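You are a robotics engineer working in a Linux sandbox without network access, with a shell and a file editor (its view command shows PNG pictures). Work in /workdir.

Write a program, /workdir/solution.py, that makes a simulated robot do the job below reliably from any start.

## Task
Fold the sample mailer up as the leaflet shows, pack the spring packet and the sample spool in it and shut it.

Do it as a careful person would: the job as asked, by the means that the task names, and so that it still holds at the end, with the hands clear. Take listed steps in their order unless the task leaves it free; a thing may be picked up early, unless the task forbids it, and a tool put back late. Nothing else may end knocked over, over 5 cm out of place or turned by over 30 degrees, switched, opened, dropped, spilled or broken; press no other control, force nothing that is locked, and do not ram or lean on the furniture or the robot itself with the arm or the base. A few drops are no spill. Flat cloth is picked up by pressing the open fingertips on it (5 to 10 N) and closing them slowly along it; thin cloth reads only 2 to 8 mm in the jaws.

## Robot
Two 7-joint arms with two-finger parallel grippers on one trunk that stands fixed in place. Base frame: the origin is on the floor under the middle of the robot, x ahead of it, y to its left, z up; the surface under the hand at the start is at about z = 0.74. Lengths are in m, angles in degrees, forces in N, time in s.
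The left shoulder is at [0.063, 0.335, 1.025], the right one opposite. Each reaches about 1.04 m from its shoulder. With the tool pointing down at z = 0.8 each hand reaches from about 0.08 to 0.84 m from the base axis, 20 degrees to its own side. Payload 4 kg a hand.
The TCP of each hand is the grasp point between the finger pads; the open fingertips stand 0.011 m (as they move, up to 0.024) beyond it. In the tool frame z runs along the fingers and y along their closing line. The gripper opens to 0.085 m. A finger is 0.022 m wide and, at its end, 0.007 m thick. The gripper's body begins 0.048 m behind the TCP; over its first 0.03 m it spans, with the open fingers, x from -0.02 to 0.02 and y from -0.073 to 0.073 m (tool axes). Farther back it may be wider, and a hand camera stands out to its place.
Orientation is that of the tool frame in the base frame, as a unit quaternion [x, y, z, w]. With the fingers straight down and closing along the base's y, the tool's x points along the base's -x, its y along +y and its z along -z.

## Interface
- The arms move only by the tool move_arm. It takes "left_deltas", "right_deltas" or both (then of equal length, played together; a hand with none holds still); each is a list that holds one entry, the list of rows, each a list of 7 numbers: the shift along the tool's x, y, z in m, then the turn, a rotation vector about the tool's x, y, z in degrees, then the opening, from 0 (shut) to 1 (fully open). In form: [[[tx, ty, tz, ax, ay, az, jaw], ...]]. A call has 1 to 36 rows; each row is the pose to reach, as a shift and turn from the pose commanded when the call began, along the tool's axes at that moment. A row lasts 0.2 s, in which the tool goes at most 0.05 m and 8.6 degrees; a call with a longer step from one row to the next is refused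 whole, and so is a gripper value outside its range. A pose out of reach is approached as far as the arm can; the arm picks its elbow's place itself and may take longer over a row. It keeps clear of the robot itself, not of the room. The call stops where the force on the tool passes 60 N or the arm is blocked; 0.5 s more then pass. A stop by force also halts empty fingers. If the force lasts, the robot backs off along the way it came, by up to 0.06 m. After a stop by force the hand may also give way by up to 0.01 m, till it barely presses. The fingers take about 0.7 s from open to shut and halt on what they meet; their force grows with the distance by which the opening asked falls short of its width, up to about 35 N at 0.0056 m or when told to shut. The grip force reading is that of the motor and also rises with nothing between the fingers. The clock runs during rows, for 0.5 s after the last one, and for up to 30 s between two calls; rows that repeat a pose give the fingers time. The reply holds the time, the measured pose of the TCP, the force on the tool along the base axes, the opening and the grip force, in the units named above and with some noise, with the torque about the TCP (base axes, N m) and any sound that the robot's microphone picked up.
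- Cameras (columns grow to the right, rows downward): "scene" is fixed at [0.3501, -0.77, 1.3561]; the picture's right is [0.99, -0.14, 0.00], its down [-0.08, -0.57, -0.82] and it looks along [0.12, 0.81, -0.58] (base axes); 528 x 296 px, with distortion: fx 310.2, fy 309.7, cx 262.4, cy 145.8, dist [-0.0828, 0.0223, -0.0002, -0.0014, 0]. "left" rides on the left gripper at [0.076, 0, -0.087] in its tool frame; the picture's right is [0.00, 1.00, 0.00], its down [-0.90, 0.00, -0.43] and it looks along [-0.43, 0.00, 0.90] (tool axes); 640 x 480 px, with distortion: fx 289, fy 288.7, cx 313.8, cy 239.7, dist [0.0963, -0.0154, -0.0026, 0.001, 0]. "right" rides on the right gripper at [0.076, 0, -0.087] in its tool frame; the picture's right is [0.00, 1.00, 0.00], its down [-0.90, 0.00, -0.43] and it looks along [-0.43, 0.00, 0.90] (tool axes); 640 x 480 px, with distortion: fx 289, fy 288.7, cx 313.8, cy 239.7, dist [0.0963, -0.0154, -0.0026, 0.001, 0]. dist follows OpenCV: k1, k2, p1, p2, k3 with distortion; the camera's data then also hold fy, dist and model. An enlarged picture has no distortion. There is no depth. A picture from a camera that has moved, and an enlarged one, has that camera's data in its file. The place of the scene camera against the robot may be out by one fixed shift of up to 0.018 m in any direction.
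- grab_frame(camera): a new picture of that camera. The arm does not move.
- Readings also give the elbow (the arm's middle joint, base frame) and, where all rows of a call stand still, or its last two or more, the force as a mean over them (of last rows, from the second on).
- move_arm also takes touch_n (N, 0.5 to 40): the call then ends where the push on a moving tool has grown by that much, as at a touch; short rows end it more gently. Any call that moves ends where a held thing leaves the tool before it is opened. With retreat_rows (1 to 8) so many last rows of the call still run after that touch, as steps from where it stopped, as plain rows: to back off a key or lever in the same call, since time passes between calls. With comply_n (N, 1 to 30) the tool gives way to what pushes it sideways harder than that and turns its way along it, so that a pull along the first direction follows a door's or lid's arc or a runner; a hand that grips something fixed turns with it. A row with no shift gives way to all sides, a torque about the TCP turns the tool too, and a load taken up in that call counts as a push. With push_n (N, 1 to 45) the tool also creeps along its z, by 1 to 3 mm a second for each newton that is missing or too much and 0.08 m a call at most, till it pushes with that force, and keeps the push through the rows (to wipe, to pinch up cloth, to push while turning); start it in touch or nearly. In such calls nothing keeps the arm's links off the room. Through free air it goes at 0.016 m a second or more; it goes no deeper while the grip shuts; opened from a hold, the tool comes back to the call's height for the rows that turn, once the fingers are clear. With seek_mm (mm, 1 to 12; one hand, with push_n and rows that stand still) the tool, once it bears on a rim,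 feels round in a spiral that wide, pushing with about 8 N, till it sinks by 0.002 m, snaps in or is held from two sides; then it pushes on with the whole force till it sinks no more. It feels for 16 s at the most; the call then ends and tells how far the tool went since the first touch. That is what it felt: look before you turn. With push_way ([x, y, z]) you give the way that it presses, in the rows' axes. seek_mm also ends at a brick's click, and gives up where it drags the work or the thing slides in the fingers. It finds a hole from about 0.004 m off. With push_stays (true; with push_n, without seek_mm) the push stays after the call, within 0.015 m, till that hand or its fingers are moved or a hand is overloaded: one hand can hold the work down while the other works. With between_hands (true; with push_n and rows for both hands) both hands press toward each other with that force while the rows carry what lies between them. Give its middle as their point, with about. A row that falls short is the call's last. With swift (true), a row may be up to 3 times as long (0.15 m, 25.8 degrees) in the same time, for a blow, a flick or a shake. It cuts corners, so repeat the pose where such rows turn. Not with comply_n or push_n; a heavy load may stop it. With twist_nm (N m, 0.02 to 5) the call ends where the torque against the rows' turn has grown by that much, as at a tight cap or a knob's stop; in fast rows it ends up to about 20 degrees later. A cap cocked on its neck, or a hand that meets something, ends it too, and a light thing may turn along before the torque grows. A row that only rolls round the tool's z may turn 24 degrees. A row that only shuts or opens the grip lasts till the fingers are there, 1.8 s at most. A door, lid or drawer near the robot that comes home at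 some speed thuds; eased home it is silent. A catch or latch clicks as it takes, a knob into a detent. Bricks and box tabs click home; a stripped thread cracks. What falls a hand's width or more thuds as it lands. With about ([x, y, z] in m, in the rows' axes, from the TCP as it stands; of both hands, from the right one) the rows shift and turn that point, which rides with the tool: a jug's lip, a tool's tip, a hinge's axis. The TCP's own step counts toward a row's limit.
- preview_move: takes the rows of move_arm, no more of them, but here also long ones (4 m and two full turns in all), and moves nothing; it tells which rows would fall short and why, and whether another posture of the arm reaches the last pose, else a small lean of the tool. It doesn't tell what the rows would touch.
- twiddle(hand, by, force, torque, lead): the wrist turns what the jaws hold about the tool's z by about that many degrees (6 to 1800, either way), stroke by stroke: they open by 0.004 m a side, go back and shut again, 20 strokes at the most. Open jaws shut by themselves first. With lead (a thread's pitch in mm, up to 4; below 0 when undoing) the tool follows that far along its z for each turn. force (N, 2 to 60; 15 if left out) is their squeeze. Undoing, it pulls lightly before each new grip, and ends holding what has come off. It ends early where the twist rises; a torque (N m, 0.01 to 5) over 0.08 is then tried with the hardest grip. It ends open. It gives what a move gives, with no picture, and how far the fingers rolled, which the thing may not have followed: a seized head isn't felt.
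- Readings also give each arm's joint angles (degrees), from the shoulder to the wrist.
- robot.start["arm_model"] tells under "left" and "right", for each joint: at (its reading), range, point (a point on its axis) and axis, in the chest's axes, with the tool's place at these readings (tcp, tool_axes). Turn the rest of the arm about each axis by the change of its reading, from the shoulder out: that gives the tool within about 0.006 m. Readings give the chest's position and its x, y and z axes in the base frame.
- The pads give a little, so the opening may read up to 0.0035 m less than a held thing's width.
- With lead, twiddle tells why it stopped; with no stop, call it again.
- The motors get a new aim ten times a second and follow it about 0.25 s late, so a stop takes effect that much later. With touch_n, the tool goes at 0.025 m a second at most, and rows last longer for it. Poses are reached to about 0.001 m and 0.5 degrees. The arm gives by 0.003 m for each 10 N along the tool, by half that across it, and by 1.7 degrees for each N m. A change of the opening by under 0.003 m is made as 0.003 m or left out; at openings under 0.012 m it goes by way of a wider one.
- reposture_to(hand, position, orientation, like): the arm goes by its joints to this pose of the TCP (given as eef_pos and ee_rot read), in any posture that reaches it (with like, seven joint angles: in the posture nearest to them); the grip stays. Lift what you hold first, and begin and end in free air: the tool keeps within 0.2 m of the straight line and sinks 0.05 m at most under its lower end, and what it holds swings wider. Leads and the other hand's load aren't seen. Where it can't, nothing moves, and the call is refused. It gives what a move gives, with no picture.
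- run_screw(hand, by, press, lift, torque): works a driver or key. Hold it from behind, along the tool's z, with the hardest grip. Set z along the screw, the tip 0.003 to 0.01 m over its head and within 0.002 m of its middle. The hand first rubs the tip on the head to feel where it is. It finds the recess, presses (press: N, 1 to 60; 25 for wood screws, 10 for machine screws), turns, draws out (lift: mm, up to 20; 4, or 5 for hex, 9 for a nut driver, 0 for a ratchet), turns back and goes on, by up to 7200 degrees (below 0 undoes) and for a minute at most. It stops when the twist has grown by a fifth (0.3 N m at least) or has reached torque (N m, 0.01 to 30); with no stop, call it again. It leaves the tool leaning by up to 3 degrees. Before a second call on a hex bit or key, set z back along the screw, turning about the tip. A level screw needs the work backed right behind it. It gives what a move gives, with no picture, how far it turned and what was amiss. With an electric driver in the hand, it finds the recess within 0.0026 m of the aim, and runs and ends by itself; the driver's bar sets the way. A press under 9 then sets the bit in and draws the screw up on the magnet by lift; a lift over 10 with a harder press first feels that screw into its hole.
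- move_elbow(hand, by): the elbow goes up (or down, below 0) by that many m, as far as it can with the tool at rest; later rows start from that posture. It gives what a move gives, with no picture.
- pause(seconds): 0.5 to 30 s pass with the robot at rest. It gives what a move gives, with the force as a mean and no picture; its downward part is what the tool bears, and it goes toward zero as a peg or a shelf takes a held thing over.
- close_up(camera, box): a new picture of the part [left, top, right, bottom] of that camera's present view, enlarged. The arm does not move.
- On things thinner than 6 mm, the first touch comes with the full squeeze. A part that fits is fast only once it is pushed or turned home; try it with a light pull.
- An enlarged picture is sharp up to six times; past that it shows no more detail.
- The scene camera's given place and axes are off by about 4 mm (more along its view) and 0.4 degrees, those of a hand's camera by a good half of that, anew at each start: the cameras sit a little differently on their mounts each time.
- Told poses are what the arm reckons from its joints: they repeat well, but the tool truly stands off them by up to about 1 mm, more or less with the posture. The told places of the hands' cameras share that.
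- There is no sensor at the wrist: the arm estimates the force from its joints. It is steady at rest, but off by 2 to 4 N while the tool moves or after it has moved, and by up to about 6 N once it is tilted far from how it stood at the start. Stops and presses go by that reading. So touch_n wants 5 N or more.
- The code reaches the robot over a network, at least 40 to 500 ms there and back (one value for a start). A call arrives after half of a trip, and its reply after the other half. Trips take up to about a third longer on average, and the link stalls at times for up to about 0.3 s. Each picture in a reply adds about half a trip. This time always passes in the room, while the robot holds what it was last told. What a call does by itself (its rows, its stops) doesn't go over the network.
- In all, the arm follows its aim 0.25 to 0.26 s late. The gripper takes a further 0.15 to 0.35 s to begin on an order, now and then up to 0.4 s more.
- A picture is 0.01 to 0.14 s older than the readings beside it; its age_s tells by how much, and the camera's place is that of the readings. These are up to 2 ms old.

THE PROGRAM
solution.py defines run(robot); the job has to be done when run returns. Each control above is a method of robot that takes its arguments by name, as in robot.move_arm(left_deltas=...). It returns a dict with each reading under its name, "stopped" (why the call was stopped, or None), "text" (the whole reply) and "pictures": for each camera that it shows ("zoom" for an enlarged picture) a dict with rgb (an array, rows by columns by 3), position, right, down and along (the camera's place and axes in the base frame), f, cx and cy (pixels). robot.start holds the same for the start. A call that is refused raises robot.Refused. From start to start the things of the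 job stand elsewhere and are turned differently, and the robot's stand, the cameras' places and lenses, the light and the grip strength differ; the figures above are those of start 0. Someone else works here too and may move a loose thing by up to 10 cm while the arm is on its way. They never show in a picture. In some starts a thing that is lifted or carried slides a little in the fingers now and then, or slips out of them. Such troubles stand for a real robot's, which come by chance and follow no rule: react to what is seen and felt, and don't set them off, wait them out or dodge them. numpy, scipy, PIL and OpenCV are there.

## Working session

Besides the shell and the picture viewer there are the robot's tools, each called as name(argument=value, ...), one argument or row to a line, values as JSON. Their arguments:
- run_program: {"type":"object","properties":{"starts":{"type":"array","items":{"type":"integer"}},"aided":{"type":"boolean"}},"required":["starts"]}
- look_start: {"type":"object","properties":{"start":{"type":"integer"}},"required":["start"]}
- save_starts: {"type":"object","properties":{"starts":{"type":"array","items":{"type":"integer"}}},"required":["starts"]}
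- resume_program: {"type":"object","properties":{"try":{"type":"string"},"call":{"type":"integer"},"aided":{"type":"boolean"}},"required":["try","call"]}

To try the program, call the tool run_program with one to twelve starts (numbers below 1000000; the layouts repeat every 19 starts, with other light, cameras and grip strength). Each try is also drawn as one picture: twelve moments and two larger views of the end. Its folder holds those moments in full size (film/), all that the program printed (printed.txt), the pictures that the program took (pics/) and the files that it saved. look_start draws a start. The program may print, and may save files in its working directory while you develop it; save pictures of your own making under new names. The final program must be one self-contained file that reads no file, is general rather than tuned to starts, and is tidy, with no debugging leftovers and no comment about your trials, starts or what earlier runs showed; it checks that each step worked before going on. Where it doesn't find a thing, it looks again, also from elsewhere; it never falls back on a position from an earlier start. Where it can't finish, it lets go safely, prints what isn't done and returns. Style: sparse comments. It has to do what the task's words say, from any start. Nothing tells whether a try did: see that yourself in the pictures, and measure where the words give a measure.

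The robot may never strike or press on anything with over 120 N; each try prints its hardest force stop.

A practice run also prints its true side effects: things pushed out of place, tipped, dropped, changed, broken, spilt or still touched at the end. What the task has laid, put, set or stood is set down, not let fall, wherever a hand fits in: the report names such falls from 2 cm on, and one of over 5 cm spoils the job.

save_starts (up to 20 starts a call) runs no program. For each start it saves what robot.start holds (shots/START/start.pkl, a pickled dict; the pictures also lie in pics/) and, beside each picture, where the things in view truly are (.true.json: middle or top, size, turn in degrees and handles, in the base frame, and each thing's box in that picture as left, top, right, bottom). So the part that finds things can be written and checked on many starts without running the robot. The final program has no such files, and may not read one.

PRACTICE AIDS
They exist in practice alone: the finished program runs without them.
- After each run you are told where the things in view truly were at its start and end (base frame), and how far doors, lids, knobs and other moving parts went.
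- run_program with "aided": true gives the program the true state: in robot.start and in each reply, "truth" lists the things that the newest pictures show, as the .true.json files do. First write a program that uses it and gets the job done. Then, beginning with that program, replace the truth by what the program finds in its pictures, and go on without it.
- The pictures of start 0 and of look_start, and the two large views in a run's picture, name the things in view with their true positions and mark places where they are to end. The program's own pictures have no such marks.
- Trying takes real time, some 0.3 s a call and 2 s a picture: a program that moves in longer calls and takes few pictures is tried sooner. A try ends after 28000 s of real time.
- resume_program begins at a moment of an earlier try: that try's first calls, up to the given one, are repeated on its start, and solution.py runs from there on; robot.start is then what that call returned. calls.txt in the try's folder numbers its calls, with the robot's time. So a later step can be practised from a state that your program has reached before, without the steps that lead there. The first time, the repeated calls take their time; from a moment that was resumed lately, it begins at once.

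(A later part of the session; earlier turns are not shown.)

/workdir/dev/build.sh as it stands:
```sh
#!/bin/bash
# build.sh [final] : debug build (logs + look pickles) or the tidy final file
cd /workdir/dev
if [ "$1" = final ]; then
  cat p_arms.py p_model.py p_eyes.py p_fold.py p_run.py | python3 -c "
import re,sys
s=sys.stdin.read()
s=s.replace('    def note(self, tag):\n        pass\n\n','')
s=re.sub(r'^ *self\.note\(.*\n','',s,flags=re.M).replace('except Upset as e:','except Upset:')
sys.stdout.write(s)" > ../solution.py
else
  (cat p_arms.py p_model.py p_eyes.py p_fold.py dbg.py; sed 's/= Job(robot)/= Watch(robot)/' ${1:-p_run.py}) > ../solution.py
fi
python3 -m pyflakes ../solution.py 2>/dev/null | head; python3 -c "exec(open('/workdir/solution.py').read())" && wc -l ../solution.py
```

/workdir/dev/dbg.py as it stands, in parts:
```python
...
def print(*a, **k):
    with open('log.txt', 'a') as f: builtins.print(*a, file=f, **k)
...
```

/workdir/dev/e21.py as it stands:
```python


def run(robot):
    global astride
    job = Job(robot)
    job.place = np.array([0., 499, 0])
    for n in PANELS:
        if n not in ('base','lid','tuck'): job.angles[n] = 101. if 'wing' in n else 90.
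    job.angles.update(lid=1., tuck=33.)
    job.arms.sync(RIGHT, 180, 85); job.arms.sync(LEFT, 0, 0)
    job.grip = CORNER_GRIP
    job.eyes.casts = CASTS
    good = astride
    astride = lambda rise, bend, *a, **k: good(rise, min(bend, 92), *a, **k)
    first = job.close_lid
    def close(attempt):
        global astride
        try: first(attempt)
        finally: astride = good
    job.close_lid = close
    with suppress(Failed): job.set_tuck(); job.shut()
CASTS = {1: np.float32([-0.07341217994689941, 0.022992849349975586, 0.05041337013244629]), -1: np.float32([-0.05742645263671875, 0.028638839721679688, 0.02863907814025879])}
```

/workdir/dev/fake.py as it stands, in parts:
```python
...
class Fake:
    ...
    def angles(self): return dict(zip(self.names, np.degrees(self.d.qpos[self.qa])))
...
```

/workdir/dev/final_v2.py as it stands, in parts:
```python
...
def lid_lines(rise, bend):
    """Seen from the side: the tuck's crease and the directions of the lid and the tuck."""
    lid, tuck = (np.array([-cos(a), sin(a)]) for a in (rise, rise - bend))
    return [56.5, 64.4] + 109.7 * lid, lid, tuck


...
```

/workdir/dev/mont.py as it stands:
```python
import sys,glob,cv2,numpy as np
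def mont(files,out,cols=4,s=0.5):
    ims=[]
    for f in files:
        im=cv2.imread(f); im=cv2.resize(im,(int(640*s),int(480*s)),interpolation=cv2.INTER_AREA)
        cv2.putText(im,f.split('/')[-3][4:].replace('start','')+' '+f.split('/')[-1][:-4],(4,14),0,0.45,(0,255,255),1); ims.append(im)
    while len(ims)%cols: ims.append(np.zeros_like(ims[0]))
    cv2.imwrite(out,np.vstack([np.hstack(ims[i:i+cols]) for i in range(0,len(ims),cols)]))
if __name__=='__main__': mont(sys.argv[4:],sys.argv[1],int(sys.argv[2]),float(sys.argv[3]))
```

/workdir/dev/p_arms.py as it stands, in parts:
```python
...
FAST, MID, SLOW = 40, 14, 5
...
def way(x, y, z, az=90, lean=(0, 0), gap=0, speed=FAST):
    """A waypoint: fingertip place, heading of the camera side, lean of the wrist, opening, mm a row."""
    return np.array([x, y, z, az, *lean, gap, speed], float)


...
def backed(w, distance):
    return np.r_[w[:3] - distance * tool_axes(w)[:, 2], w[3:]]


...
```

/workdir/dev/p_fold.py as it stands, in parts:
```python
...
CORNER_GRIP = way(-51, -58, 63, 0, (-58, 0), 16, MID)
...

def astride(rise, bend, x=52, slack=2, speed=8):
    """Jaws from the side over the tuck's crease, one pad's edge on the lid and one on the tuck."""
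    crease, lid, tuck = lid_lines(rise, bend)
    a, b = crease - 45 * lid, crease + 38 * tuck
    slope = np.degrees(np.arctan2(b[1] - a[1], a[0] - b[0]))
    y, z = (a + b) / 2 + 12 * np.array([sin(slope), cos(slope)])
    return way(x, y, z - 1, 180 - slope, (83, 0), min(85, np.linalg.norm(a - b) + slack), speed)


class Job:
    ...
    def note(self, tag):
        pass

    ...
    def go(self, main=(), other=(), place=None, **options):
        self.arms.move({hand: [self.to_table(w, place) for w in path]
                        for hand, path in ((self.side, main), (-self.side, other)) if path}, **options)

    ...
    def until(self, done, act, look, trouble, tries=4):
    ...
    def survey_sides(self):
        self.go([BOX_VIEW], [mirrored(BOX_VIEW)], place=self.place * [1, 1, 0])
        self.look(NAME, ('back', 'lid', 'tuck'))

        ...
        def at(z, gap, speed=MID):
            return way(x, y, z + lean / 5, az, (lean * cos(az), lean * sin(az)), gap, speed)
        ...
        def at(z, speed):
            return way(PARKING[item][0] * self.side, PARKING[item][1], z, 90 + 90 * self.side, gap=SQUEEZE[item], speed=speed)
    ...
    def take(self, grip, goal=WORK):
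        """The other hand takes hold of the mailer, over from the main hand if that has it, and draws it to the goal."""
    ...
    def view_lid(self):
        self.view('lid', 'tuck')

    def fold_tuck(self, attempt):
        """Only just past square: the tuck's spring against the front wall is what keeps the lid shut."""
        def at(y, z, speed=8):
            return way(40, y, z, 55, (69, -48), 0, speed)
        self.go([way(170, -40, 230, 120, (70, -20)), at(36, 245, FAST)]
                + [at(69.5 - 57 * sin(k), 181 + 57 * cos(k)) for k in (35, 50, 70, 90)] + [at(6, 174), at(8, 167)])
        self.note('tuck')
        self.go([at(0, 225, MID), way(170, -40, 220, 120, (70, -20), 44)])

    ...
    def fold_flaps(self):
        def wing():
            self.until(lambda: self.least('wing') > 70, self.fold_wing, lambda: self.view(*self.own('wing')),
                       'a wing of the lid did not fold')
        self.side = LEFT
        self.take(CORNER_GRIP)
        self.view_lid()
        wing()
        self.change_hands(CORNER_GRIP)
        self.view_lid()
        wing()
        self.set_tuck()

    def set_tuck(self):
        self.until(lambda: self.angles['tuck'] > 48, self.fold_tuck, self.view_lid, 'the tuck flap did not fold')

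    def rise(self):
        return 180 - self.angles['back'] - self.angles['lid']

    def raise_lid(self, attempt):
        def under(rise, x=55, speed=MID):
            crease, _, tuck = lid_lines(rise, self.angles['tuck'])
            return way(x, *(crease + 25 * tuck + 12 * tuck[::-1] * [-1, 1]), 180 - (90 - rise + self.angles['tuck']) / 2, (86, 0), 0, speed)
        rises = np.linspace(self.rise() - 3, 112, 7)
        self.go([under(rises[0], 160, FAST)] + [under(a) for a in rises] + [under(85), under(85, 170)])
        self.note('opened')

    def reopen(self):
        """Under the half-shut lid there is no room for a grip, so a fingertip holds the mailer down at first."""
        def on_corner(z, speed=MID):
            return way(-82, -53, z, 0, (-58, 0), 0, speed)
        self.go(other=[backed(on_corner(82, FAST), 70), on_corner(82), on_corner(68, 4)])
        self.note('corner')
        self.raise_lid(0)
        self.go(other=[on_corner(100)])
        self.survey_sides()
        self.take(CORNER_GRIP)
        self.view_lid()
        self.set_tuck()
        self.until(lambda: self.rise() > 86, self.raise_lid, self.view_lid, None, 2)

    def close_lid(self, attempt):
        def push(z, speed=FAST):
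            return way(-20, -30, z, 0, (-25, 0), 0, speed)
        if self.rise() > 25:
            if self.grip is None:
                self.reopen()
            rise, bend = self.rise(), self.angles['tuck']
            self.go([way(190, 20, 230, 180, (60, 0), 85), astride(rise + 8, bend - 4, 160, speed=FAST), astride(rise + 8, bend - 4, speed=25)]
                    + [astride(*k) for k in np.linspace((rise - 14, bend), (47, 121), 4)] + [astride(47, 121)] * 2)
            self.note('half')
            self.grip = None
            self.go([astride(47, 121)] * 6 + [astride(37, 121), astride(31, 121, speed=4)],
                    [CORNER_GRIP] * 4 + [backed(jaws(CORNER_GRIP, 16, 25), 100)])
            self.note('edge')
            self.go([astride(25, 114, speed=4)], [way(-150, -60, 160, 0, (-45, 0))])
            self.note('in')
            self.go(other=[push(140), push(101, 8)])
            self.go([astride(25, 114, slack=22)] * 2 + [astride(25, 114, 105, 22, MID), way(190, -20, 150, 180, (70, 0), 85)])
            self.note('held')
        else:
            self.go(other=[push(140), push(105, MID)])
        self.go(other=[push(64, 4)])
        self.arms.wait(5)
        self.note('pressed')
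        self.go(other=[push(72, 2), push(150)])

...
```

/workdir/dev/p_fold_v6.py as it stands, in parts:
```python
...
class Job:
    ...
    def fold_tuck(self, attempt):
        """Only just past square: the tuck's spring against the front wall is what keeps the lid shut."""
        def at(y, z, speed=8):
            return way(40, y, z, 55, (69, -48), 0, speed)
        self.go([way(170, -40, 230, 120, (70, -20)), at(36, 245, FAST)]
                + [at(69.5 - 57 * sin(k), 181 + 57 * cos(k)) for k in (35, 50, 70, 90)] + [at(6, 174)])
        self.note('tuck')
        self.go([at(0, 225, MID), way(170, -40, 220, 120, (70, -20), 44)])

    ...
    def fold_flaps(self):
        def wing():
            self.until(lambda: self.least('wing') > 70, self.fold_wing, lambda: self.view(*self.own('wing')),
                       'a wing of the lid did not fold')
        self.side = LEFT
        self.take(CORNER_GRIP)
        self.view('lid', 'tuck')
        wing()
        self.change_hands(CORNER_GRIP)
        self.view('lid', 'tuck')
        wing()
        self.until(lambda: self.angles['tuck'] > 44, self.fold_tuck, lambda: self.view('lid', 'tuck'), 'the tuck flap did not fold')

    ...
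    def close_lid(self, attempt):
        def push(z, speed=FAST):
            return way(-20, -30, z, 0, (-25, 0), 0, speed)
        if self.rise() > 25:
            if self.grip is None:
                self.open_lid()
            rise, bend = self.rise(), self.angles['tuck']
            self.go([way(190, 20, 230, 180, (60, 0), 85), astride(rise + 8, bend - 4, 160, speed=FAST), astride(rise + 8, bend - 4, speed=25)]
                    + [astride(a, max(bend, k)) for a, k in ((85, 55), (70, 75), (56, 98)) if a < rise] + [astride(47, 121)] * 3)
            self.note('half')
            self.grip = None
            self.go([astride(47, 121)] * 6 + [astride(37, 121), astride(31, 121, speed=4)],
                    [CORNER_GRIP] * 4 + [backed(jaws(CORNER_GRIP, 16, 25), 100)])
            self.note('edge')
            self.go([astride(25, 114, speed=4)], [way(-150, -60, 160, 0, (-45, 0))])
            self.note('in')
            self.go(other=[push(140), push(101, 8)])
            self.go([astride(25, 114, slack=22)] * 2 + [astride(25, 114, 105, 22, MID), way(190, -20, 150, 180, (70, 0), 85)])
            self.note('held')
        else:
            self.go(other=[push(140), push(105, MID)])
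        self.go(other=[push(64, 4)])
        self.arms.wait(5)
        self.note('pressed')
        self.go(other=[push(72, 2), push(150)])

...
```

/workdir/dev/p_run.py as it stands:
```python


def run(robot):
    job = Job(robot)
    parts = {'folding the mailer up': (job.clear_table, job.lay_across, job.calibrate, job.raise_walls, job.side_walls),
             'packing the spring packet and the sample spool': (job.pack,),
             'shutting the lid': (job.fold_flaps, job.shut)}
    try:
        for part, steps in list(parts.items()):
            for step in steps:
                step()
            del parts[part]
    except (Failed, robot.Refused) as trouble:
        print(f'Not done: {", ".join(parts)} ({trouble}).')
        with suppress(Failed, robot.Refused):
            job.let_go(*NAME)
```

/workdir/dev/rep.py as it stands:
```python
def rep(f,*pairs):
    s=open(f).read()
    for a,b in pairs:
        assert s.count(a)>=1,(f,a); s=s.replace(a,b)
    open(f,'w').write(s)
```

resume_program(
  try="053_start107",
  call=337,
  aided=true,
)

```text
start 107: the program crashed; ended at 786 s after 6 calls; force stops 1, the hardest at 62 N; side effects: sm box lid is still touched; picture: runs/054_start107/film.png
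truly, at the start (base frame, m): sample mailer middle [0.528, -0.039, 0.741], turned 148.0 degrees; spring packet middle [0.513, -0.348, 0.749], turned 62.0 degrees; sample mailer inside top [0.526, -0.043, 0.743], turned 148.0 degrees; sample spool middle [0.392, 0.304, 0.749], turned 57.0 degrees; sample mailer left lid wing middle [0.525, -0.243, 0.741], turned to 0.0 degrees (shut 90.0, open 0.0); sample mailer right front ear middle [0.476, 0.095, 0.741], turned to -0.0 degrees (shut 90.0, open 0.0); sample mailer tuck flap middle [0.392, -0.257, 0.741], turned to -0.0 degrees (shut 90.0, open 0.0); sample mailer lid middle [0.436, -0.187, 0.741], turned to -0.0 degrees (shut 90.0, open 0.0); sample mailer front wall middle [0.574, 0.035, 0.741], turned to 0.0 degrees (shut 90.0, open 0.0); sample mailer left back ear middle [0.58, -0.174, 0.741], turned to 0.0 degrees (shut 90.0, open 0.0); sample mailer right outer wall middle [0.422, 0.027, 0.741], turned to -0.0 degrees (shut 90.0, open 0.0); sample mailer right wall top middle [0.392, 0.045, 0.741], turned to 0.0 degrees (shut 90.0, open 0.0); sample mailer right inner wall middle [0.363, 0.063, 0.741], turned to 0.0 degrees (shut 90.0, open 0.0); sample mailer back wall middle [0.481, -0.114, 0.741], turned to -0.0 degrees (shut 90.0, open 0.0); sample mailer right lid wing middle [0.346, -0.132, 0.741], turned to 0.0 degrees (shut 90.0, open 0.0); sample mailer left outer wall middle [0.634, -0.105, 0.741], turned to -0.0 degrees (shut 90.0, open 0.0)
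truly, at the end (base frame, m): sample mailer middle [0.516, -0.002, 0.741], turned -91.0 degrees; spring packet middle [0.51, -0.045, 0.752], turned 178.0 degrees; sample mailer inside top [0.52, -0.002, 0.743], turned -91.0 degrees; sample spool middle [0.514, 0.026, 0.752], turned -96.0 degrees; sample mailer tuck flap middle [0.451, -0.001, 0.836], turned to 61.4 degrees (shut 90.0, open 0.0); sample mailer lid middle [0.523, -0.002, 0.828], turned to 64.8 degrees (shut 90.0, open 0.0); sample mailer left lid wing middle [0.514, 0.079, 0.808], turned to 92.6 degrees (shut 90.0, open 0.0); sample mailer left wall top middle [0.517, 0.088, 0.805], turned to 87.2 degrees (shut 90.0, open 0.0); sample mailer front wall middle [0.459, -0.001, 0.773], turned to 89.1 degrees (shut 90.0, open 0.0); sample mailer left front ear middle [0.485, 0.088, 0.772], turned to 89.5 degrees (shut 90.0, open 0.0); sample mailer left inner wall middle [0.517, 0.084, 0.774], turned to 92.2 degrees (shut 90.0, open 0.0); sample mailer left outer wall middle [0.517, 0.091, 0.773], turned to 89.6 degrees (shut 90.0, open 0.0); sample mailer right lid wing middle [0.512, -0.08, 0.808], turned to 101.0 degrees (shut 90.0, open 0.0); sample mailer right wall top middle [0.514, -0.092, 0.805], turned to 87.2 degrees (shut 90.0, open 0.0); sample mailer back wall middle [0.572, -0.003, 0.773], turned to 89.4 degrees (shut 90.0, open 0.0); sample mailer right front ear middle [0.482, -0.092, 0.772], turned to 89.5 degrees (shut 90.0, open 0.0)
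truly, parts that move: sample mailer left lid wing turns from 90 (shut) to 0 (open) degrees: 0 at the start, 0 to 97.4 on the way, 92.6 at the end; sample mailer right front ear turns from 90 (shut) to 0 (open) degrees: -0 at the start, -0 to 89.5 on the way, 89.5 at the end; sample mailer tuck flap turns from 90 (shut) to 0 (open) degrees: -0 at the start, -0 to 112.3 on the way, 61.4 at the end; sample mailer lid turns from 90 (shut) to 0 (open) degrees: -0 at the start, -1.1 to 88 on the way, 64.8 at the end; sample mailer front wall turns from 90 (shut) to 0 (open) degrees: 0 at the start, 0 to 91.2 on the way, 89.1 at the end; sample mailer left back ear turns from 90 (shut) to 0 (open) degrees: 0 at the start, 0 to 89.5 on the way, 89.5 at the end; sample mailer right outer wall turns from 90 (shut) to 0 (open) degrees: -0 at the start, -0 to 89.6 on the way, 89.5 at the end; sample mailer right wall top turns from 90 (shut) to 0 (open) degrees: 0 at the start, 0 to 88.8 on the way, 87.2 at the end
Traceback (most recent call last):
  File "solution.py", line 1162, in run
    job.close_lid(0)
    ~~~~~~~~~~~~~^^^
  File "solution.py", line 1159, in close
    try: first(attempt)
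         ~~~~~^^^^^^^^^
  File "solution.py", line 1059, in close_lid
    self.go(other=[push(64, 4)])
    ~~~~~~~^^^^^^^^^^^^^^^^^^^^^
  File "solution.py", line 566, in go
    self.arms.move({hand: [self.to_table(w, place) for w in path]
    ~~~~~~~~~~~~~~^^^^^^^^^^^^^^^^^^^^^^^^^^^^^^^^^^^^^^^^^^^^^^^
  File "solution.py", line 167, in move
    raise Upset(why)
<run_path>.Upset: stopped in row 5 (left hand): the force on the tool passed its limit at 62 N (the readings are from after the stop); the commanded pose is now the measured one
```

```bash
cd /workdir && cut -c1-150 $(ls -d runs/* | tail -1)/log.txt | head
```

```text
half t=775 F=89 lfe=90 lO=90 lT=88 lI=92 rO=90 rT=89 rI=91 L=46 lW=97 rW=101 K=112 off [-3.   2.9  1.2]  FL 2 -1 0 FR 2 -3 4 g 3.2 44.1
edge t=777 rfe=90 rbe=90 L=59 lW=93 K=104 off [-3.1 10.1  2. ]  FL 0 -2 -2 FR 0 2 10 g 16.1 44.8
in t=779 F=87 B=91 K=101 off [-3.1 10.3  1.8]  FL 1 -2 0 FR -3 5 18 g 0.0 50.0
held t=784 F=84 B=84 lbe=89 L=70 K=88 off [1.1 9.3 0.1]  FL -1 -2 34 FR -2 -1 0 g 0.0 84.7
   ! 785.9 stopped in row 5 (left hand): the force on the tool passed its limit at 62 N (the readings are from after the stop); the commanded pose is 
```

```bash
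cd /workdir/dev && python3 - <<'E'
exec(open('final_v2.py').read())
crease, lid, tuck = lid_lines(47,121); a,b = crease-45*lid, crease+38*tuck; m=(a+b)/2-[0,1]; u=(a-b)/np.linalg.norm(a-b)
for tag,L,K,g,off in (('ok2',41,115,45.9,-.3),('ok38',41,115,46.5,.7),('ok41',42,115,44.8,.1),('ok54',41,115,47.2,-.5),('050',39,115,47.6,0),('049ok',46,115,44.1,2.2),('053ok',46,115,43,1.9),('054',46,112,44.1,2.9),('053bad',48,113,43.7,2.4),('049bad',49,110,44.4,3),('049bad',51,106,43.7,3.8)):
    c,l,t=lid_lines(91-L,K); c=c+[off+1,0]; A,B=m+u*g/2-c,m-u*g/2-c
    cr=lambda v,w:v[0]*w[1]-v[1]*w[0]
    print(tag,'p %.1f (off %.1f)  q %.1f (off %.1f)'%(-A@l,cr(A,l),B@t,cr(B,t)))
E
```

```text
ok2 p 46.7 (off -2.7)  q 45.1 (off -1.5)
ok38 p 46.2 (off -3.2)  q 45.7 (off -0.3)
ok41 p 46.1 (off -2.3)  q 43.3 (off -1.6)
ok54 p 47.2 (off -2.0)  q 45.4 (off -1.1)
050 p 47.1 (off -4.4)  q 49.2 (off -0.5)
049ok p 44.4 (off 0.4)  q 37.1 (off -0.4)
053ok p 44.2 (off 0.1)  q 36.8 (off -1.2)
054 p 43.9 (off -0.1)  q 37.3 (off -1.7)
053bad p 44.1 (off 2.3)  q 33.6 (off -2.0)
049bad p 44.0 (off 3.3)  q 32.1 (off -2.9)
049bad p 43.3 (off 4.9)  q 28.4 (off -4.7)
```

```bash
cd /workdir/dev && python3 - <<'E'
from rep import rep
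rep('p_fold.py',
("[astride(*k) for k in np.linspace((rise - 14, bend), (47, 121), 4)] + [astride(47, 121)] * 2",
 "[astride(a, max(bend, k)) for a, k in ((85, 55), (70, 75), (56, 98)) if a < rise] + [astride(47, 121)] * 3"),
("[at(6, 174), at(8, 167)])","[at(6, 174)])"),
("""        self.set_tuck()

    def set_tuck(self):
        self.until(lambda: self.angles['tuck'] > 48,""","""        self.until(lambda: self.angles['tuck'] > 44,"""),
("""        self.set_tuck()
""","""        self.until(lambda: self.angles['tuck'] > 55, self.fold_tuck, self.view_lid, None, 1)
"""))
rep('e21.py',("job.set_tuck();","job.fold_tuck(0); job.view_lid();"))
E
./build.sh e21.py; diff p_fold_v6.py p_fold.py | grep -c '^[<>]'
```

```text
1160 ../solution.py
75
```

resume_program(
  try="048_start107",
  call=302,
  aided=true,
)

```text
start 107: the program ran to its end; ended at 990 s after 125 calls; force stops 0; side effects: none; picture: runs/055_start107/film.png
truly, at the start (base frame, m): sample mailer middle [0.528, -0.039, 0.741], turned 148.0 degrees; spring packet middle [0.513, -0.348, 0.749], turned 62.0 degrees; sample mailer inside top [0.526, -0.043, 0.743], turned 148.0 degrees; sample spool middle [0.392, 0.304, 0.749], turned 57.0 degrees; sample mailer left lid wing middle [0.525, -0.243, 0.741], turned to 0.0 degrees (shut 90.0, open 0.0); sample mailer right front ear middle [0.476, 0.095, 0.741], turned to -0.0 degrees (shut 90.0, open 0.0); sample mailer tuck flap middle [0.392, -0.257, 0.741], turned to -0.0 degrees (shut 90.0, open 0.0); sample mailer lid middle [0.436, -0.187, 0.741], turned to -0.0 degrees (shut 90.0, open 0.0); sample mailer front wall middle [0.574, 0.035, 0.741], turned to 0.0 degrees (shut 90.0, open 0.0); sample mailer left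 back ear middle [0.58, -0.174, 0.741], turned to 0.0 degrees (shut 90.0, open 0.0); sample mailer right outer wall middle [0.422, 0.027, 0.741], turned to -0.0 degrees (shut 90.0, open 0.0); sample mailer right wall top middle [0.392, 0.045, 0.741], turned to 0.0 degrees (shut 90.0, open 0.0); sample mailer right inner wall middle [0.363, 0.063, 0.741], turned to 0.0 degrees (shut 90.0, open 0.0); sample mailer back wall middle [0.481, -0.114, 0.741], turned to -0.0 degrees (shut 90.0, open 0.0); sample mailer right lid wing middle [0.346, -0.132, 0.741], turned to 0.0 degrees (shut 90.0, open 0.0); sample mailer left outer wall middle [0.634, -0.105, 0.741], turned to -0.0 degrees (shut 90.0, open 0.0)
truly, at the end (base frame, m): sample mailer middle [0.507, 0.005, 0.741], turned -89.0 degrees; sample mailer left wall top middle [0.505, 0.095, 0.805], turned to 87.5 degrees (shut 90.0, open 0.0); sample mailer right wall top middle [0.508, -0.085, 0.805], turned to 88.7 degrees (shut 90.0, open 0.0); sample mailer left outer wall middle [0.504, 0.099, 0.773], turned to 89.6 degrees (shut 90.0, open 0.0); sample mailer left lid wing middle [0.506, 0.086, 0.779], turned to 93.1 degrees (shut 90.0, open 0.0); sample mailer left inner wall middle [0.505, 0.091, 0.774], turned to 91.8 degrees (shut 90.0, open 0.0); sample mailer right outer wall middle [0.509, -0.088, 0.773], turned to 89.6 degrees (shut 90.0, open 0.0); sample mailer right inner wall middle [0.508, -0.081, 0.774], turned to 90.7 degrees (shut 90.0, open 0.0); sample mailer right lid wing middle [0.509, -0.072, 0.779], turned to 100.8 degrees (shut 90.0, open 0.0); sample mailer lid middle [0.507, 0.005, 0.802], turned to 91.5 degrees (shut 90.0, open 0.0); sample mailer front wall middle [0.45, 0.004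, 0.773], turned to 89.4 degrees (shut 90.0, open 0.0); sample mailer tuck flap middle [0.453, 0.004, 0.772], turned to 88.1 degrees (shut 90.0, open 0.0); sample mailer back wall middle [0.562, 0.006, 0.773], turned to 90.9 degrees (shut 90.0, open 0.0); leaflet middle [0.864, -0.07, 0.873], turned -90.0 degrees
truly, parts that move: sample mailer left lid wing turns from 90 (shut) to 0 (open) degrees: 0 at the start, 0 to 98.7 on the way, 93.1 at the end; sample mailer right front ear turns from 90 (shut) to 0 (open) degrees: -0 at the start, -0 to 89.5 on the way, 89.5 at the end; sample mailer tuck flap turns from 90 (shut) to 0 (open) degrees: -0 at the start, -0 to 115.3 on the way, 88.1 at the end; sample mailer lid turns from 90 (shut) to 0 (open) degrees: -0 at the start, -5.9 to 91.5 on the way, 91.5 at the end; sample mailer front wall turns from 90 (shut) to 0 (open) degrees: 0 at the start, 0 to 91.2 on the way, 89.4 at the end; sample mailer left back ear turns from 90 (shut) to 0 (open) degrees: 0 at the start, 0 to 89.5 on the way, 89.5 at the end; sample mailer right outer wall turns from 90 (shut) to 0 (open) degrees: -0 at the start, -0 to 89.6 on the way, 89.6 at the end; sample mailer right wall top turns from 90 (shut) to 0 (open) degrees: 0 at the start, 0 to 88.8 on the way, 88.7 at the end
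```

```bash
cd /workdir && cut -c1-120 $(ls -d runs/* | tail -1)/log.txt | grep -v "^taken\|^held" | tail -n +6 | head -32
```

```text
pressed t=720 F=91 L=88 K=23 off [-1.4 14.   1.8]  FL -4 -8 17 FR 2 1 1 g 0.0 85.0
LOOK 2 survey_sides t=724 [  2.1 510.6   2.4] m 0.80 err [ 2.1 -2.2  0.5] L=56/54 K=39/40
corner t=729 L=54 K=40 off [-2.1  2.2 -0.5]  FL -2 -3 12 FR 2 -1 3 g 0.0 85.0
opened t=740 B=89 L=1 off [-3.1  4.4  0.7]  FL -1 -2 12 FR 2 1 2 g 0.0 0.0
LOOK 3 survey_sides t=744 [  0.9 514.1   3.3] m 0.83 err [ 3.  -0.2 -0.1] L=3/3 K=40/40
LOOK 4 view t=754 [ -0.2 498.9   0.2] m 0.97 err [2.7 0.3 0. ] L=3/3 K=39/40
tuck t=761 L=12 K=96 off [-2.8 -0.8 -0.2]  FL 2 -1 0 FR 1 -4 6 g 2.8 0.0
LOOK 5 view t=767 [ -0.1 498.6   0.1] m 0.98 err [ 2.8 -0.1  0.2] L=12/12 rW=96/101 K=52/52
opened t=775 L=0 off [-3.1  0.   0.4]  FL 0 -4 1 FR 1 0 2 g 2.8 0.0
LOOK 6 view t=778 [  0.1 499.2   0.3] m 0.97 err [ 3.   0.  -0.1] L=0/0 rW=94/101 K=40
half t=786 L=51 lW=99 K=109 off [-3.4  3.2  1.3]  FL 3 0 1 FR 1 -3 5 g 3.2 44.1
edge t=789 L=66 lW=92 K=80 off [-5.9 17.6  4.8]  FL 0 -2 1 FR 2 0 4 g 16.1 44.1
in t=790 B=91 L=70 K=72 off [-6.2 19.3  5.5]  FL 1 -2 0 FR 3 0 5 g 0.0 47.9
pressed t=803 F=91 L=87 K=28 off [-6.5 23.7  5.7]  FL -4 -5 18 FR 0 0 4 g 0.0 84.7
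LOOK 7 survey_sides t=809 [ -3.7 519.8   6.1] m 0.80 err [ 2.9 -3.   0.3] L=55/53 rW=93/101 K=46/45
corner t=813 L=53 K=45 off [-2.9  3.  -0.3]  FL -2 -3 13 FR 1 -1 1 g 0.0 84.7
opened t=824 B=89 L=3 off [-4.7  6.   1.6]  FL -1 -2 13 FR 2 0 2 g 0.0 0.0
LOOK 8 survey_sides t=828 [ -7.1 522.3   8.4] m 0.79 err [ 3.1 -0.5  0.1] L=5/6 lW=97/92 rW=93/101 K=45/45
LOOK 9 view t=838 [ -0.6 498.8   0.6] m 1.00 err [3.  0.1 0.1] L=6/6 rW=91/101 K=44/45
tuck t=845 L=14 K=95 off [-2.7 -0.9 -0. ]  FL 0 -2 0 FR 1 -1 6 g 2.8 0.0
LOOK 10 view t=851 [  0.1 498.4   0.2] m 0.99 err [ 3.  -0.2  0. ] L=14/14 rW=89/101 K=57/57
opened t=859 L=2 K=45 off [-3.6  0.2  0.4]  FL 0 -2 1 FR 2 1 2 g 2.8 0.0
LOOK 11 view t=862 [ -0.4 498.9   0.4] m 0.99 err [ 3.   0.3 -0. ] L=2/2 rW=88/101 K=45/45
half t=870 L=48 lW=99 K=113 off [-3.3  2.1  1. ]  FL 0 0 1 FR -1 -4 5 g 3.2 43.7
edge t=873 L=59 lW=93 K=100 off [-3.5 11.5  2.7]  FL 1 -2 -1 FR 2 2 11 g 16.1 45.1
in t=875 B=91 L=69 K=89 off [-3.8 13.3  2.6]  FL 0 -2 1 FR 1 0 4 g 0.0 47.6
pressed t=888 F=91 L=87 K=31 off [-6.5 22.6  4.3]  FL -4 -7 21 FR 1 2 0 g 0.0 85.0
LOOK 12 survey_sides t=893 [ -4.2 519.    4.8] m 0.80 err [ 2.6 -2.6  0.2] L=54/53 rW=87/101 K=48/48
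corner t=898 L=53 K=48 off [-2.6  2.6 -0.2]  FL 2 -3 14 FR 1 -1 0 g 0.0 85.0
opened t=907 B=89 L=3 off [-4.4  5.2  1.7]  FL 0 -5 12 FR 1 2 4 g 0.0 0.0
LOOK 13 survey_sides t=912 [ -7.1 521.3   7.2] m 0.82 err [ 3.2 -0.7 -0.2] L=5/5 rW=86/101 K=48/48
LOOK 14 view t=922 [ -0.7 498.4   0.6] m 1.00 err [2.8 0.2 0.1] L=5/5 rW=85/101 K=48/48
```

```bash
cd /workdir/dev && python3 - <<'E'
from rep import rep
rep('p_fold.py',
("def astride(rise, bend, x=52, slack=2, speed=8):","def astride(rise, bend, x=52, slack=2, speed=8, shift=0):"),
("a, b = crease - 45 * lid, crease + 38 * tuck","a, b = crease - (45 - shift) * lid, crease + (38 + shift) * tuck"))
s=open('p_fold.py').read()
a=s.index("    def raise_lid"); b=s.index("    def close_lid")
s=s[:a]+'''    def reopen(self):
        """Under the half-shut lid there is no room for a grip, so a fingertip holds the mailer down at first."""
        def under(rise, x=55, speed=MID):
            crease, _, tuck = lid_lines(rise, self.angles['tuck'])
            return way(x, *(crease + 25 * tuck + 12 * tuck[::-1] * [-1, 1]), 180 - (90 - rise + self.angles['tuck']) / 2, (86, 0), 0, speed)

        def on_corner(z, speed=MID):
            return way(-82, -53, z, 0, (-58, 0), 0, speed)
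        rises = np.linspace(self.rise() - 3, 116, 7)
        self.go([under(rises[0], 160, FAST)], [backed(on_corner(82, FAST), 70), on_corner(82), on_corner(68, 4)])
        self.note('corner')
        self.go([under(a) for a in rises] + [under(85), under(85, 170)])
        self.note('opened')
        self.go(other=[on_corner(100)])
        self.survey_sides()
        self.take(CORNER_GRIP)
        self.view_lid()

'''+s[b:]
old=s[s.index("            self.go([way(190, 20, 230, 180, (60, 0), 85), astride("):s.index(" + [astride(47, 121)] * 3")]
s=s.replace(old,'''            # A tuck that has missed the mailer is flatter, and slips through the jaws for a stretch.
            shift = 10 if attempt else 0
            self.go([way(190, 20, 230, 180, (60, 0), 85)]
                    + [astride(rise + 8, bend - 4, x, speed=v, shift=shift) for x, v in ((160, FAST), (52, 25))]
                    + [astride(a, max(bend, k), shift=shift * share) for a, k, share in ((85, 55, 1), (70, 75, 1), (56, 98, 0.5)) if a < rise]
                   ''')
open('p_fold.py','w').write(s)
E
./build.sh e21.py; grep -n "def close_lid" -A16 p_fold.py | cut -c1-170
```

```text
1160 ../solution.py
548:    def close_lid(self, attempt):
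549-        def push(z, speed=FAST):
550-            return way(-20, -30, z, 0, (-25, 0), 0, speed)
551-        if self.rise() > 25:
552-            if self.grip is None:
553-                self.reopen()
554-            rise, bend = self.rise(), self.angles['tuck']
555-            # A tuck that has missed the mailer is flatter, and slips through the jaws for a stretch.
556-            shift = 10 if attempt else 0
557-            self.go([way(190, 20, 230, 180, (60, 0), 85)]
558-                    + [astride(rise + 8, bend - 4, x, speed=v, shift=shift) for x, v in ((160, FAST), (52, 25))]
559-                    + [astride(a, max(bend, k), shift=shift * share) for a, k, share in ((85, 55, 1), (70, 75, 1), (56, 98, 0.5)) if a < rise]
560-                    + [astride(47, 121)] * 3)
561-            self.note('half')
562-            self.grip = None
563-            self.go([astride(47, 121)] * 6 + [astride(37, 121), astride(31, 121, speed=4)],
564-                    [CORNER_GRIP] * 4 + [backed(jaws(CORNER_GRIP, 16, 25), 100)])
```

resume_program(
  try="048_start107",
  call=302,
  aided=true,
)

```text
start 107: the program ran to its end; ended at 792 s after 47 calls; force stops 0; side effects: none; picture: runs/056_start107/film.png
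truly, at the start (base frame, m): sample mailer middle [0.528, -0.039, 0.741], turned 148.0 degrees; spring packet middle [0.513, -0.348, 0.749], turned 62.0 degrees; sample mailer inside top [0.526, -0.043, 0.743], turned 148.0 degrees; sample spool middle [0.392, 0.304, 0.749], turned 57.0 degrees; sample mailer left lid wing middle [0.525, -0.243, 0.741], turned to 0.0 degrees (shut 90.0, open 0.0); sample mailer right front ear middle [0.476, 0.095, 0.741], turned to -0.0 degrees (shut 90.0, open 0.0); sample mailer tuck flap middle [0.392, -0.257, 0.741], turned to -0.0 degrees (shut 90.0, open 0.0); sample mailer lid middle [0.436, -0.187, 0.741], turned to -0.0 degrees (shut 90.0, open 0.0); sample mailer front wall middle [0.574, 0.035, 0.741], turned to 0.0 degrees (shut 90.0, open 0.0); sample mailer left back ear middle [0.58, -0.174, 0.741], turned to 0.0 degrees (shut 90.0, open 0.0); sample mailer right outer wall middle [0.422, 0.027, 0.741], turned to -0.0 degrees (shut 90.0, open 0.0); sample mailer right wall top middle [0.392, 0.045, 0.741], turned to 0.0 degrees (shut 90.0, open 0.0); sample mailer right inner wall middle [0.363, 0.063, 0.741], turned to 0.0 degrees (shut 90.0, open 0.0); sample mailer back wall middle [0.481, -0.114, 0.741], turned to -0.0 degrees (shut 90.0, open 0.0); sample mailer right lid wing middle [0.346, -0.132, 0.741], turned to 0.0 degrees (shut 90.0, open 0.0); sample mailer left outer wall middle [0.634, -0.105, 0.741], turned to -0.0 degrees (shut 90.0, open 0.0)
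truly, at the end (base frame, m): sample mailer middle [0.51, 0.002, 0.741], turned -89.0 degrees; sample mailer left wall top middle [0.508, 0.092, 0.805], turned to 87.5 degrees (shut 90.0, open 0.0); sample mailer right wall top middle [0.511, -0.089, 0.805], turned to 88.7 degrees (shut 90.0, open 0.0); sample mailer left outer wall middle [0.508, 0.095, 0.773], turned to 89.6 degrees (shut 90.0, open 0.0); sample mailer left lid wing middle [0.509, 0.083, 0.779], turned to 92.4 degrees (shut 90.0, open 0.0); sample mailer left inner wall middle [0.508, 0.088, 0.774], turned to 91.9 degrees (shut 90.0, open 0.0); sample mailer right outer wall middle [0.511, -0.092, 0.773], turned to 89.6 degrees (shut 90.0, open 0.0); sample mailer right inner wall middle [0.511, -0.085, 0.774], turned to 90.6 degrees (shut 90.0, open 0.0); sample mailer right lid wing middle [0.512, -0.076, 0.779], turned to 101.0 degrees (shut 90.0, open 0.0); sample mailer lid middle [0.51, 0.002, 0.802], turned to 91.4 degrees (shut 90.0, open 0.0); sample mailer front wall middle [0.453, 0.0, 0.773], turned to 89.3 degrees (shut 90.0, open 0.0); sample mailer tuck flap middle [0.456, 0.0, 0.772], turned to 88.2 degrees (shut 90.0, open 0.0); sample mailer back wall middle [0.565, 0.003, 0.773], turned to 91.0 degrees (shut 90.0, open 0.0); leaflet middle [0.864, -0.07, 0.873], turned -90.0 degrees
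truly, parts that move: sample mailer left lid wing turns from 90 (shut) to 0 (open) degrees: 0 at the start, 0 to 97.9 on the way, 92.4 at the end; sample mailer right front ear turns from 90 (shut) to 0 (open) degrees: -0 at the start, -0 to 89.5 on the way, 89.5 at the end; sample mailer tuck flap turns from 90 (shut) to 0 (open) degrees: -0 at the start, -0 to 115.3 on the way, 88.2 at the end; sample mailer lid turns from 90 (shut) to 0 (open) degrees: -0 at the start, -3.6 to 91.4 on the way, 91.4 at the end; sample mailer front wall turns from 90 (shut) to 0 (open) degrees: 0 at the start, 0 to 91.2 on the way, 89.3 at the end; sample mailer left back ear turns from 90 (shut) to 0 (open) degrees: 0 at the start, 0 to 89.5 on the way, 89.5 at the end; sample mailer right outer wall turns from 90 (shut) to 0 (open) degrees: -0 at the start, -0 to 89.6 on the way, 89.6 at the end; sample mailer right wall top turns from 90 (shut) to 0 (open) degrees: 0 at the start, 0 to 88.8 on the way, 88.7 at the end
```

```bash
cd /workdir && cut -c1-120 $(ls -d runs/* | tail -1)/log.txt | grep "^half\|^edge\|^pressed\|^opened\|view\|!" | tail -n +4 | head -20
```

```text
pressed t=719 F=91 L=88 K=23 off [-2.3 14.5  2. ]  FL -6 -6 19 FR 1 1 2 g 0.0 83.3
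opened t=738 B=89 L=-4 off [-3.2  4.   0.3]  FL 1 -3 11 FR 3 -1 0 g 0.0 0.0
LOOK 4 view t=752 [  0.2 498.6   0. ] m 0.97 err [ 3.1  0.  -0.2] L=-1/-1 K=39
half t=760 L=47 lW=98 K=115 off [-3.   1.2  0.9]  FL 1 1 0 FR 3 -3 6 g 3.2 41.6
edge t=763 L=63 lW=92 K=105 off [-2.5 11.2  1. ]  FL 1 -2 0 FR 4 0 5 g 16.1 41.3
pressed t=778 L=91 K=88 off [-1.7 10.3  1.3]  FL 0 -4 6 FR 2 1 0 g 0.0 84.7
```

```bash
cd /workdir/dev && ./build.sh final && cp ../solution.py final_v3.py && grep -n "truth\|pickle\|note\| open(" ../solution.py
```

```text
1051 ../solution.py
```

run_program(
  starts=[114,116,117,118,121,122,123,124,126,128,130,131],
)

```text
start 114: the program ran to its end; ended at 628 s after 270 calls; force stops 0; side effects: none; picture: runs/057_start114/film.png
truly, at the start (base frame, m): sample mailer middle [0.497, 0.06, 0.741], turned 152.0 degrees; spring packet middle [0.429, -0.32, 0.749], turned 64.0 degrees; sample mailer inside top [0.495, 0.056, 0.743], turned 152.0 degrees; sample spool middle [0.4, 0.337, 0.749], turned -89.0 degrees; sample mailer lid middle [0.416, -0.095, 0.741], turned to -0.0 degrees (shut 90.0, open 0.0); sample mailer left lid wing middle [0.509, -0.144, 0.741], turned to 0.0 degrees (shut 90.0, open 0.0); sample mailer tuck flap middle [0.378, -0.168, 0.741], turned to -0.0 degrees (shut 90.0, open 0.0); sample mailer right front ear middle [0.435, 0.19, 0.741], turned to -0.0 degrees (shut 90.0, open 0.0); sample mailer back wall middle [0.456, -0.018, 0.741], turned to -0.0 degrees (shut 90.0, open 0.0); sample mailer left back ear middle [0.559, -0.07, 0.741], turned to 0.0 degrees (shut 90.0, open 0.0); sample mailer right lid wing middle [0.323, -0.046, 0.741], turned to 0.0 degrees (shut 90.0, open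 0.0); sample mailer front wall middle [0.538, 0.138, 0.741], turned to 0.0 degrees (shut 90.0, open 0.0); sample mailer right back ear middle [0.355, 0.036, 0.741], turned to 0.0 degrees (shut 90.0, open 0.0); sample mailer right outer wall middle [0.386, 0.118, 0.741], turned to -0.0 degrees (shut 90.0, open 0.0); sample mailer right wall top middle [0.355, 0.134, 0.741], turned to 0.0 degrees (shut 90.0, open 0.0); sample mailer right inner wall middle [0.325, 0.15, 0.741], turned to 0.0 degrees (shut 90.0, open 0.0)
truly, at the end (base frame, m): sample mailer middle [0.507, 0.001, 0.741], turned -89.0 degrees; sample mailer right wall top middle [0.509, -0.089, 0.805], turned to 87.3 degrees (shut 90.0, open 0.0); sample mailer left wall top middle [0.505, 0.091, 0.805], turned to 89.1 degrees (shut 90.0, open 0.0); sample mailer right outer wall middle [0.51, -0.092, 0.773], turned to 89.6 degrees (shut 90.0, open 0.0); sample mailer left outer wall middle [0.505, 0.095, 0.773], turned to 89.6 degrees (shut 90.0, open 0.0); sample mailer right inner wall middle [0.509, -0.085, 0.774], turned to 92.0 degrees (shut 90.0, open 0.0); sample mailer right lid wing middle [0.51, -0.076, 0.779], turned to 101.1 degrees (shut 90.0, open 0.0); sample mailer left inner wall middle [0.505, 0.087, 0.774], turned to 90.3 degrees (shut 90.0, open 0.0); sample mailer left lid wing middle [0.507, 0.079, 0.779], turned to 101.1 degrees (shut 90.0, open 0.0); sample mailer lid middle [0.508, 0.001, 0.802], turned to 91.5 degrees (shut 90.0, open 0.0); sample mailer front wall middle [0.45, 0.0, 0.773], turned to 89.4 degrees (shut 90.0, open 0.0); sample mailer tuck flap middle [0.453, 0.0, 0.772], turned to 88.1 degrees (shut 90.0, open 0.0); sample mailer back wall middle [0.563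, 0.002, 0.773], turned to 90.9 degrees (shut 90.0, open 0.0); leaflet middle [0.864, -0.02, 0.873], turned -90.0 degrees
truly, parts that move: sample mailer lid turns from 90 (shut) to 0 (open) degrees: -0 at the start, -1.3 to 91.5 on the way, 91.5 at the end; sample mailer left lid wing turns from 90 (shut) to 0 (open) degrees: 0 at the start, -1.4 to 172 on the way, 101.1 at the end; sample mailer tuck flap turns from 90 (shut) to 0 (open) degrees: -0 at the start, -0 to 115.2 on the way, 88.1 at the end; sample mailer right front ear turns from 90 (shut) to 0 (open) degrees: -0 at the start, -30.9 to 164.4 on the way, 89.5 at the end; sample mailer back wall turns from 90 (shut) to 0 (open) degrees: -0 at the start, -0 to 148.6 on the way, 90.9 at the end; sample mailer left back ear turns from 90 (shut) to 0 (open) degrees: 0 at the start, -30 to 166.5 on the way, 89.5 at the end; sample mailer right lid wing turns from 90 (shut) to 0 (open) degrees: 0 at the start, 0 to 172 on the way, 101.1 at the end; sample mailer front wall turns from 90 (shut) to 0 (open) degrees: 0 at the start, 0 to 147.7 on the way, 89.4 at the end

start 116: the program ran to its end; ended at 617 s after 256 calls; force stops 0; side effects: none; picture: runs/057_start116/film.png
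truly, at the start (base frame, m): sample mailer middle [0.361, -0.114, 0.741], turned -79.0 degrees; spring packet middle [0.561, -0.376, 0.749], turned 77.0 degrees; sample mailer inside top [0.365, -0.113, 0.743], turned -79.0 degrees; sample spool middle [0.584, 0.118, 0.749], turned -2.0 degrees; sample mailer left back ear middle [0.424, 0.015, 0.741], turned to 0.0 degrees (shut 90.0, open 0.0); sample mailer left lid wing middle [0.512, 0.022, 0.741], turned to 0.0 degrees (shut 90.0, open 0.0); sample mailer left wall top middle [0.33, 0.043, 0.741], turned to 0.0 degrees (shut 90.0, open 0.0); sample mailer left outer wall middle [0.337, 0.009, 0.741], turned to -0.0 degrees (shut 90.0, open 0.0); sample mailer left inner wall middle [0.324, 0.076, 0.741], turned to 0.0 degrees (shut 90.0, open 0.0); sample mailer back wall middle [0.447, -0.097, 0.741], turned to -0.0 degrees (shut 90.0, open 0.0); sample mailer lid middle [0.532, -0.081, 0.741], turned to -0.0 degrees (shut 90.0, open 0.0); sample mailer right inner wall middle [0.398, -0.305, 0.741], turned to 0.0 degrees (shut 90.0, open 0.0); sample mailer right wall top middle [0.391, -0.271, 0.741], turned to 0.0 degrees (shut 90.0, open 0.0); sample mailer right back ear middle [0.468, -0.21, 0.741], turned to 0.0 degrees (shut 90.0, open 0.0); sample mailer right outer wall middle [0.385, -0.237, 0.741], turned to -0.0 degrees (shut 90.0, open 0.0); sample mailer tuck flap middle [0.613, -0.065, 0.741], turned to -0.0 degrees (shut 90.0, open 0.0)
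truly, at the end (base frame, m): sample mailer middle [0.509, 0.0, 0.741], turned -89.0 degrees; sample mailer left wall top middle [0.508, 0.09, 0.805], turned to 86.9 degrees (shut 90.0, open 0.0); sample mailer right wall top middle [0.51, -0.091, 0.805], turned to 86.2 degrees (shut 90.0, open 0.0); sample mailer left outer wall middle [0.508, 0.093, 0.773], turned to 89.6 degrees (shut 90.0, open 0.0); sample mailer left lid wing middle [0.509, 0.081, 0.779], turned to 92.2 degrees (shut 90.0, open 0.0); sample mailer left inner wall middle [0.508, 0.086, 0.774], turned to 92.4 degrees (shut 90.0, open 0.0); sample mailer right outer wall middle [0.51, -0.094, 0.773], turned to 89.6 degrees (shut 90.0, open 0.0); sample mailer right inner wall middle [0.51, -0.087, 0.774], turned to 93.1 degrees (shut 90.0, open 0.0); sample mailer right lid wing middle [0.511, -0.078, 0.779], turned to 101.1 degrees (shut 90.0, open 0.0); sample mailer lid middle [0.509, 0.0, 0.802], turned to 91.5 degrees (shut 90.0, open 0.0); sample mailer front wall middle [0.452, -0.001, 0.773], turned to 89.3 degrees (shut 90.0, open 0.0); sample mailer tuck flap middle [0.455, -0.001, 0.772], turned to 88.1 degrees (shut 90.0, open 0.0); sample mailer back wall middle [0.565, 0.0, 0.773], turned to 90.9 degrees (shut 90.0, open 0.0); leaflet middle [0.832, -0.135, 0.873], turned -81.0 degrees
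truly, parts that move: sample mailer left back ear turns from 90 (shut) to 0 (open) degrees: 0 at the start, -35.6 to 160.6 on the way, 89.5 at the end; sample mailer left lid wing turns from 90 (shut) to 0 (open) degrees: 0 at the start, 0 to 172 on the way, 92.2 at the end; sample mailer left wall top turns from 90 (shut) to 0 (open) degrees: 0 at the start, 0 to 98.8 on the way, 86.9 at the end; sample mailer left outer wall turns from 90 (shut) to 0 (open) degrees: -0 at the start, -0 to 90.4 on the way, 89.6 at the end; sample mailer left inner wall turns from 90 (shut) to 0 (open) degrees: 0 at the start, 0 to 104.2 on the way, 92.4 at the end; sample mailer back wall turns from 90 (shut) to 0 (open) degrees: -0 at the start, -0 to 149.9 on the way, 90.9 at the end; sample mailer lid turns from 90 (shut) to 0 (open) degrees: -0 at the start, -1.4 to 91.5 on the way, 91.5 at the end; sample mailer right inner wall turns from 90 (shut) to 0 (open) degrees: 0 at the start, 0 to 102.6 on the way, 93.1 at the end

start 117: the program ran to its end; ended at 536 s after 186 calls; force stops 0; side effects: none; picture: runs/057_start117/film.png
truly, at the start (base frame, m): sample mailer middle [0.478, -0.117, 0.741], turned -81.0 degrees; spring packet middle [0.578, -0.457, 0.749], turned 23.0 degrees; sample mailer inside top [0.482, -0.117, 0.743], turned -81.0 degrees; sample spool middle [0.6, 0.24, 0.749], turned -131.0 degrees; sample mailer right inner wall middle [0.508, -0.309, 0.741], turned to 0.0 degrees (shut 90.0, open 0.0); sample mailer right wall top middle [0.502, -0.275, 0.741], turned to 0.0 degrees (shut 90.0, open 0.0); sample mailer right outer wall middle [0.497, -0.241, 0.741], turned to -0.0 degrees (shut 90.0, open 0.0); sample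 mailer right back ear middle [0.581, -0.218, 0.741], turned to 0.0 degrees (shut 90.0, open 0.0); sample mailer right front ear middle [0.41, -0.244, 0.741], turned to -0.0 degrees (shut 90.0, open 0.0); sample mailer right lid wing middle [0.667, -0.194, 0.741], turned to 0.0 degrees (shut 90.0, open 0.0); sample mailer left inner wall middle [0.448, 0.074, 0.741], turned to 0.0 degrees (shut 90.0, open 0.0); sample mailer left wall top middle [0.453, 0.041, 0.741], turned to 0.0 degrees (shut 90.0, open 0.0); sample mailer back wall middle [0.565, -0.104, 0.741], turned to -0.0 degrees (shut 90.0, open 0.0); sample mailer front wall middle [0.391, -0.131, 0.741], turned to 0.0 degrees (shut 90.0, open 0.0); sample mailer left outer wall middle [0.458, 0.006, 0.741], turned to -0.0 degrees (shut 90.0, open 0.0); sample mailer left back ear middle [0.546, 0.01, 0.741], turned to 0.0 degrees (shut 90.0, open 0.0)
truly, at the end (base frame, m): sample mailer middle [0.404, 0.171, 0.798], turned -66.0 degrees; spring packet middle [0.491, -0.028, 0.749], turned -166.0 degrees; sample mailer inside top [0.405, 0.172, 0.794], turned -66.0 degrees; sample spool middle [0.439, 0.451, 0.749], turned -161.0 degrees; sample mailer left front ear middle [0.396, 0.266, 0.83], turned to 89.5 degrees (shut 90.0, open 0.0); sample mailer left wall top middle [0.426, 0.279, 0.798], turned to 88.7 degrees (shut 90.0, open 0.0); sample mailer left outer wall middle [0.395, 0.27, 0.798], turned to 89.6 degrees (shut 90.0, open 0.0); sample mailer left inner wall middle [0.399, 0.263, 0.798], turned to 90.7 degrees (shut 90.0, open 0.0); sample mailer front wall middle [0.432, 0.184, 0.855], turned to 89.5 degrees (shut 90.0, open 0.0); sample mailer left lid wing middle [0.47, 0.315,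 0.742], turned to 0.5 degrees (shut 90.0, open 0.0); sample mailer tuck flap middle [0.584, 0.25, 0.758], turned to 31.9 degrees (shut 90.0, open 0.0); sample mailer lid middle [0.512, 0.219, 0.742], turned to 0.6 degrees (shut 90.0, open 0.0); sample mailer back wall middle [0.433, 0.184, 0.741], turned to 89.9 degrees (shut 90.0, open 0.0); sample mailer right wall top middle [0.498, 0.114, 0.798], turned to 92.0 degrees (shut 90.0, open 0.0); sample mailer right inner wall middle [0.468, 0.105, 0.798], turned to 87.3 degrees (shut 90.0, open 0.0); sample mailer right outer wall middle [0.47, 0.098, 0.798], turned to 89.6 degrees (shut 90.0, open 0.0)
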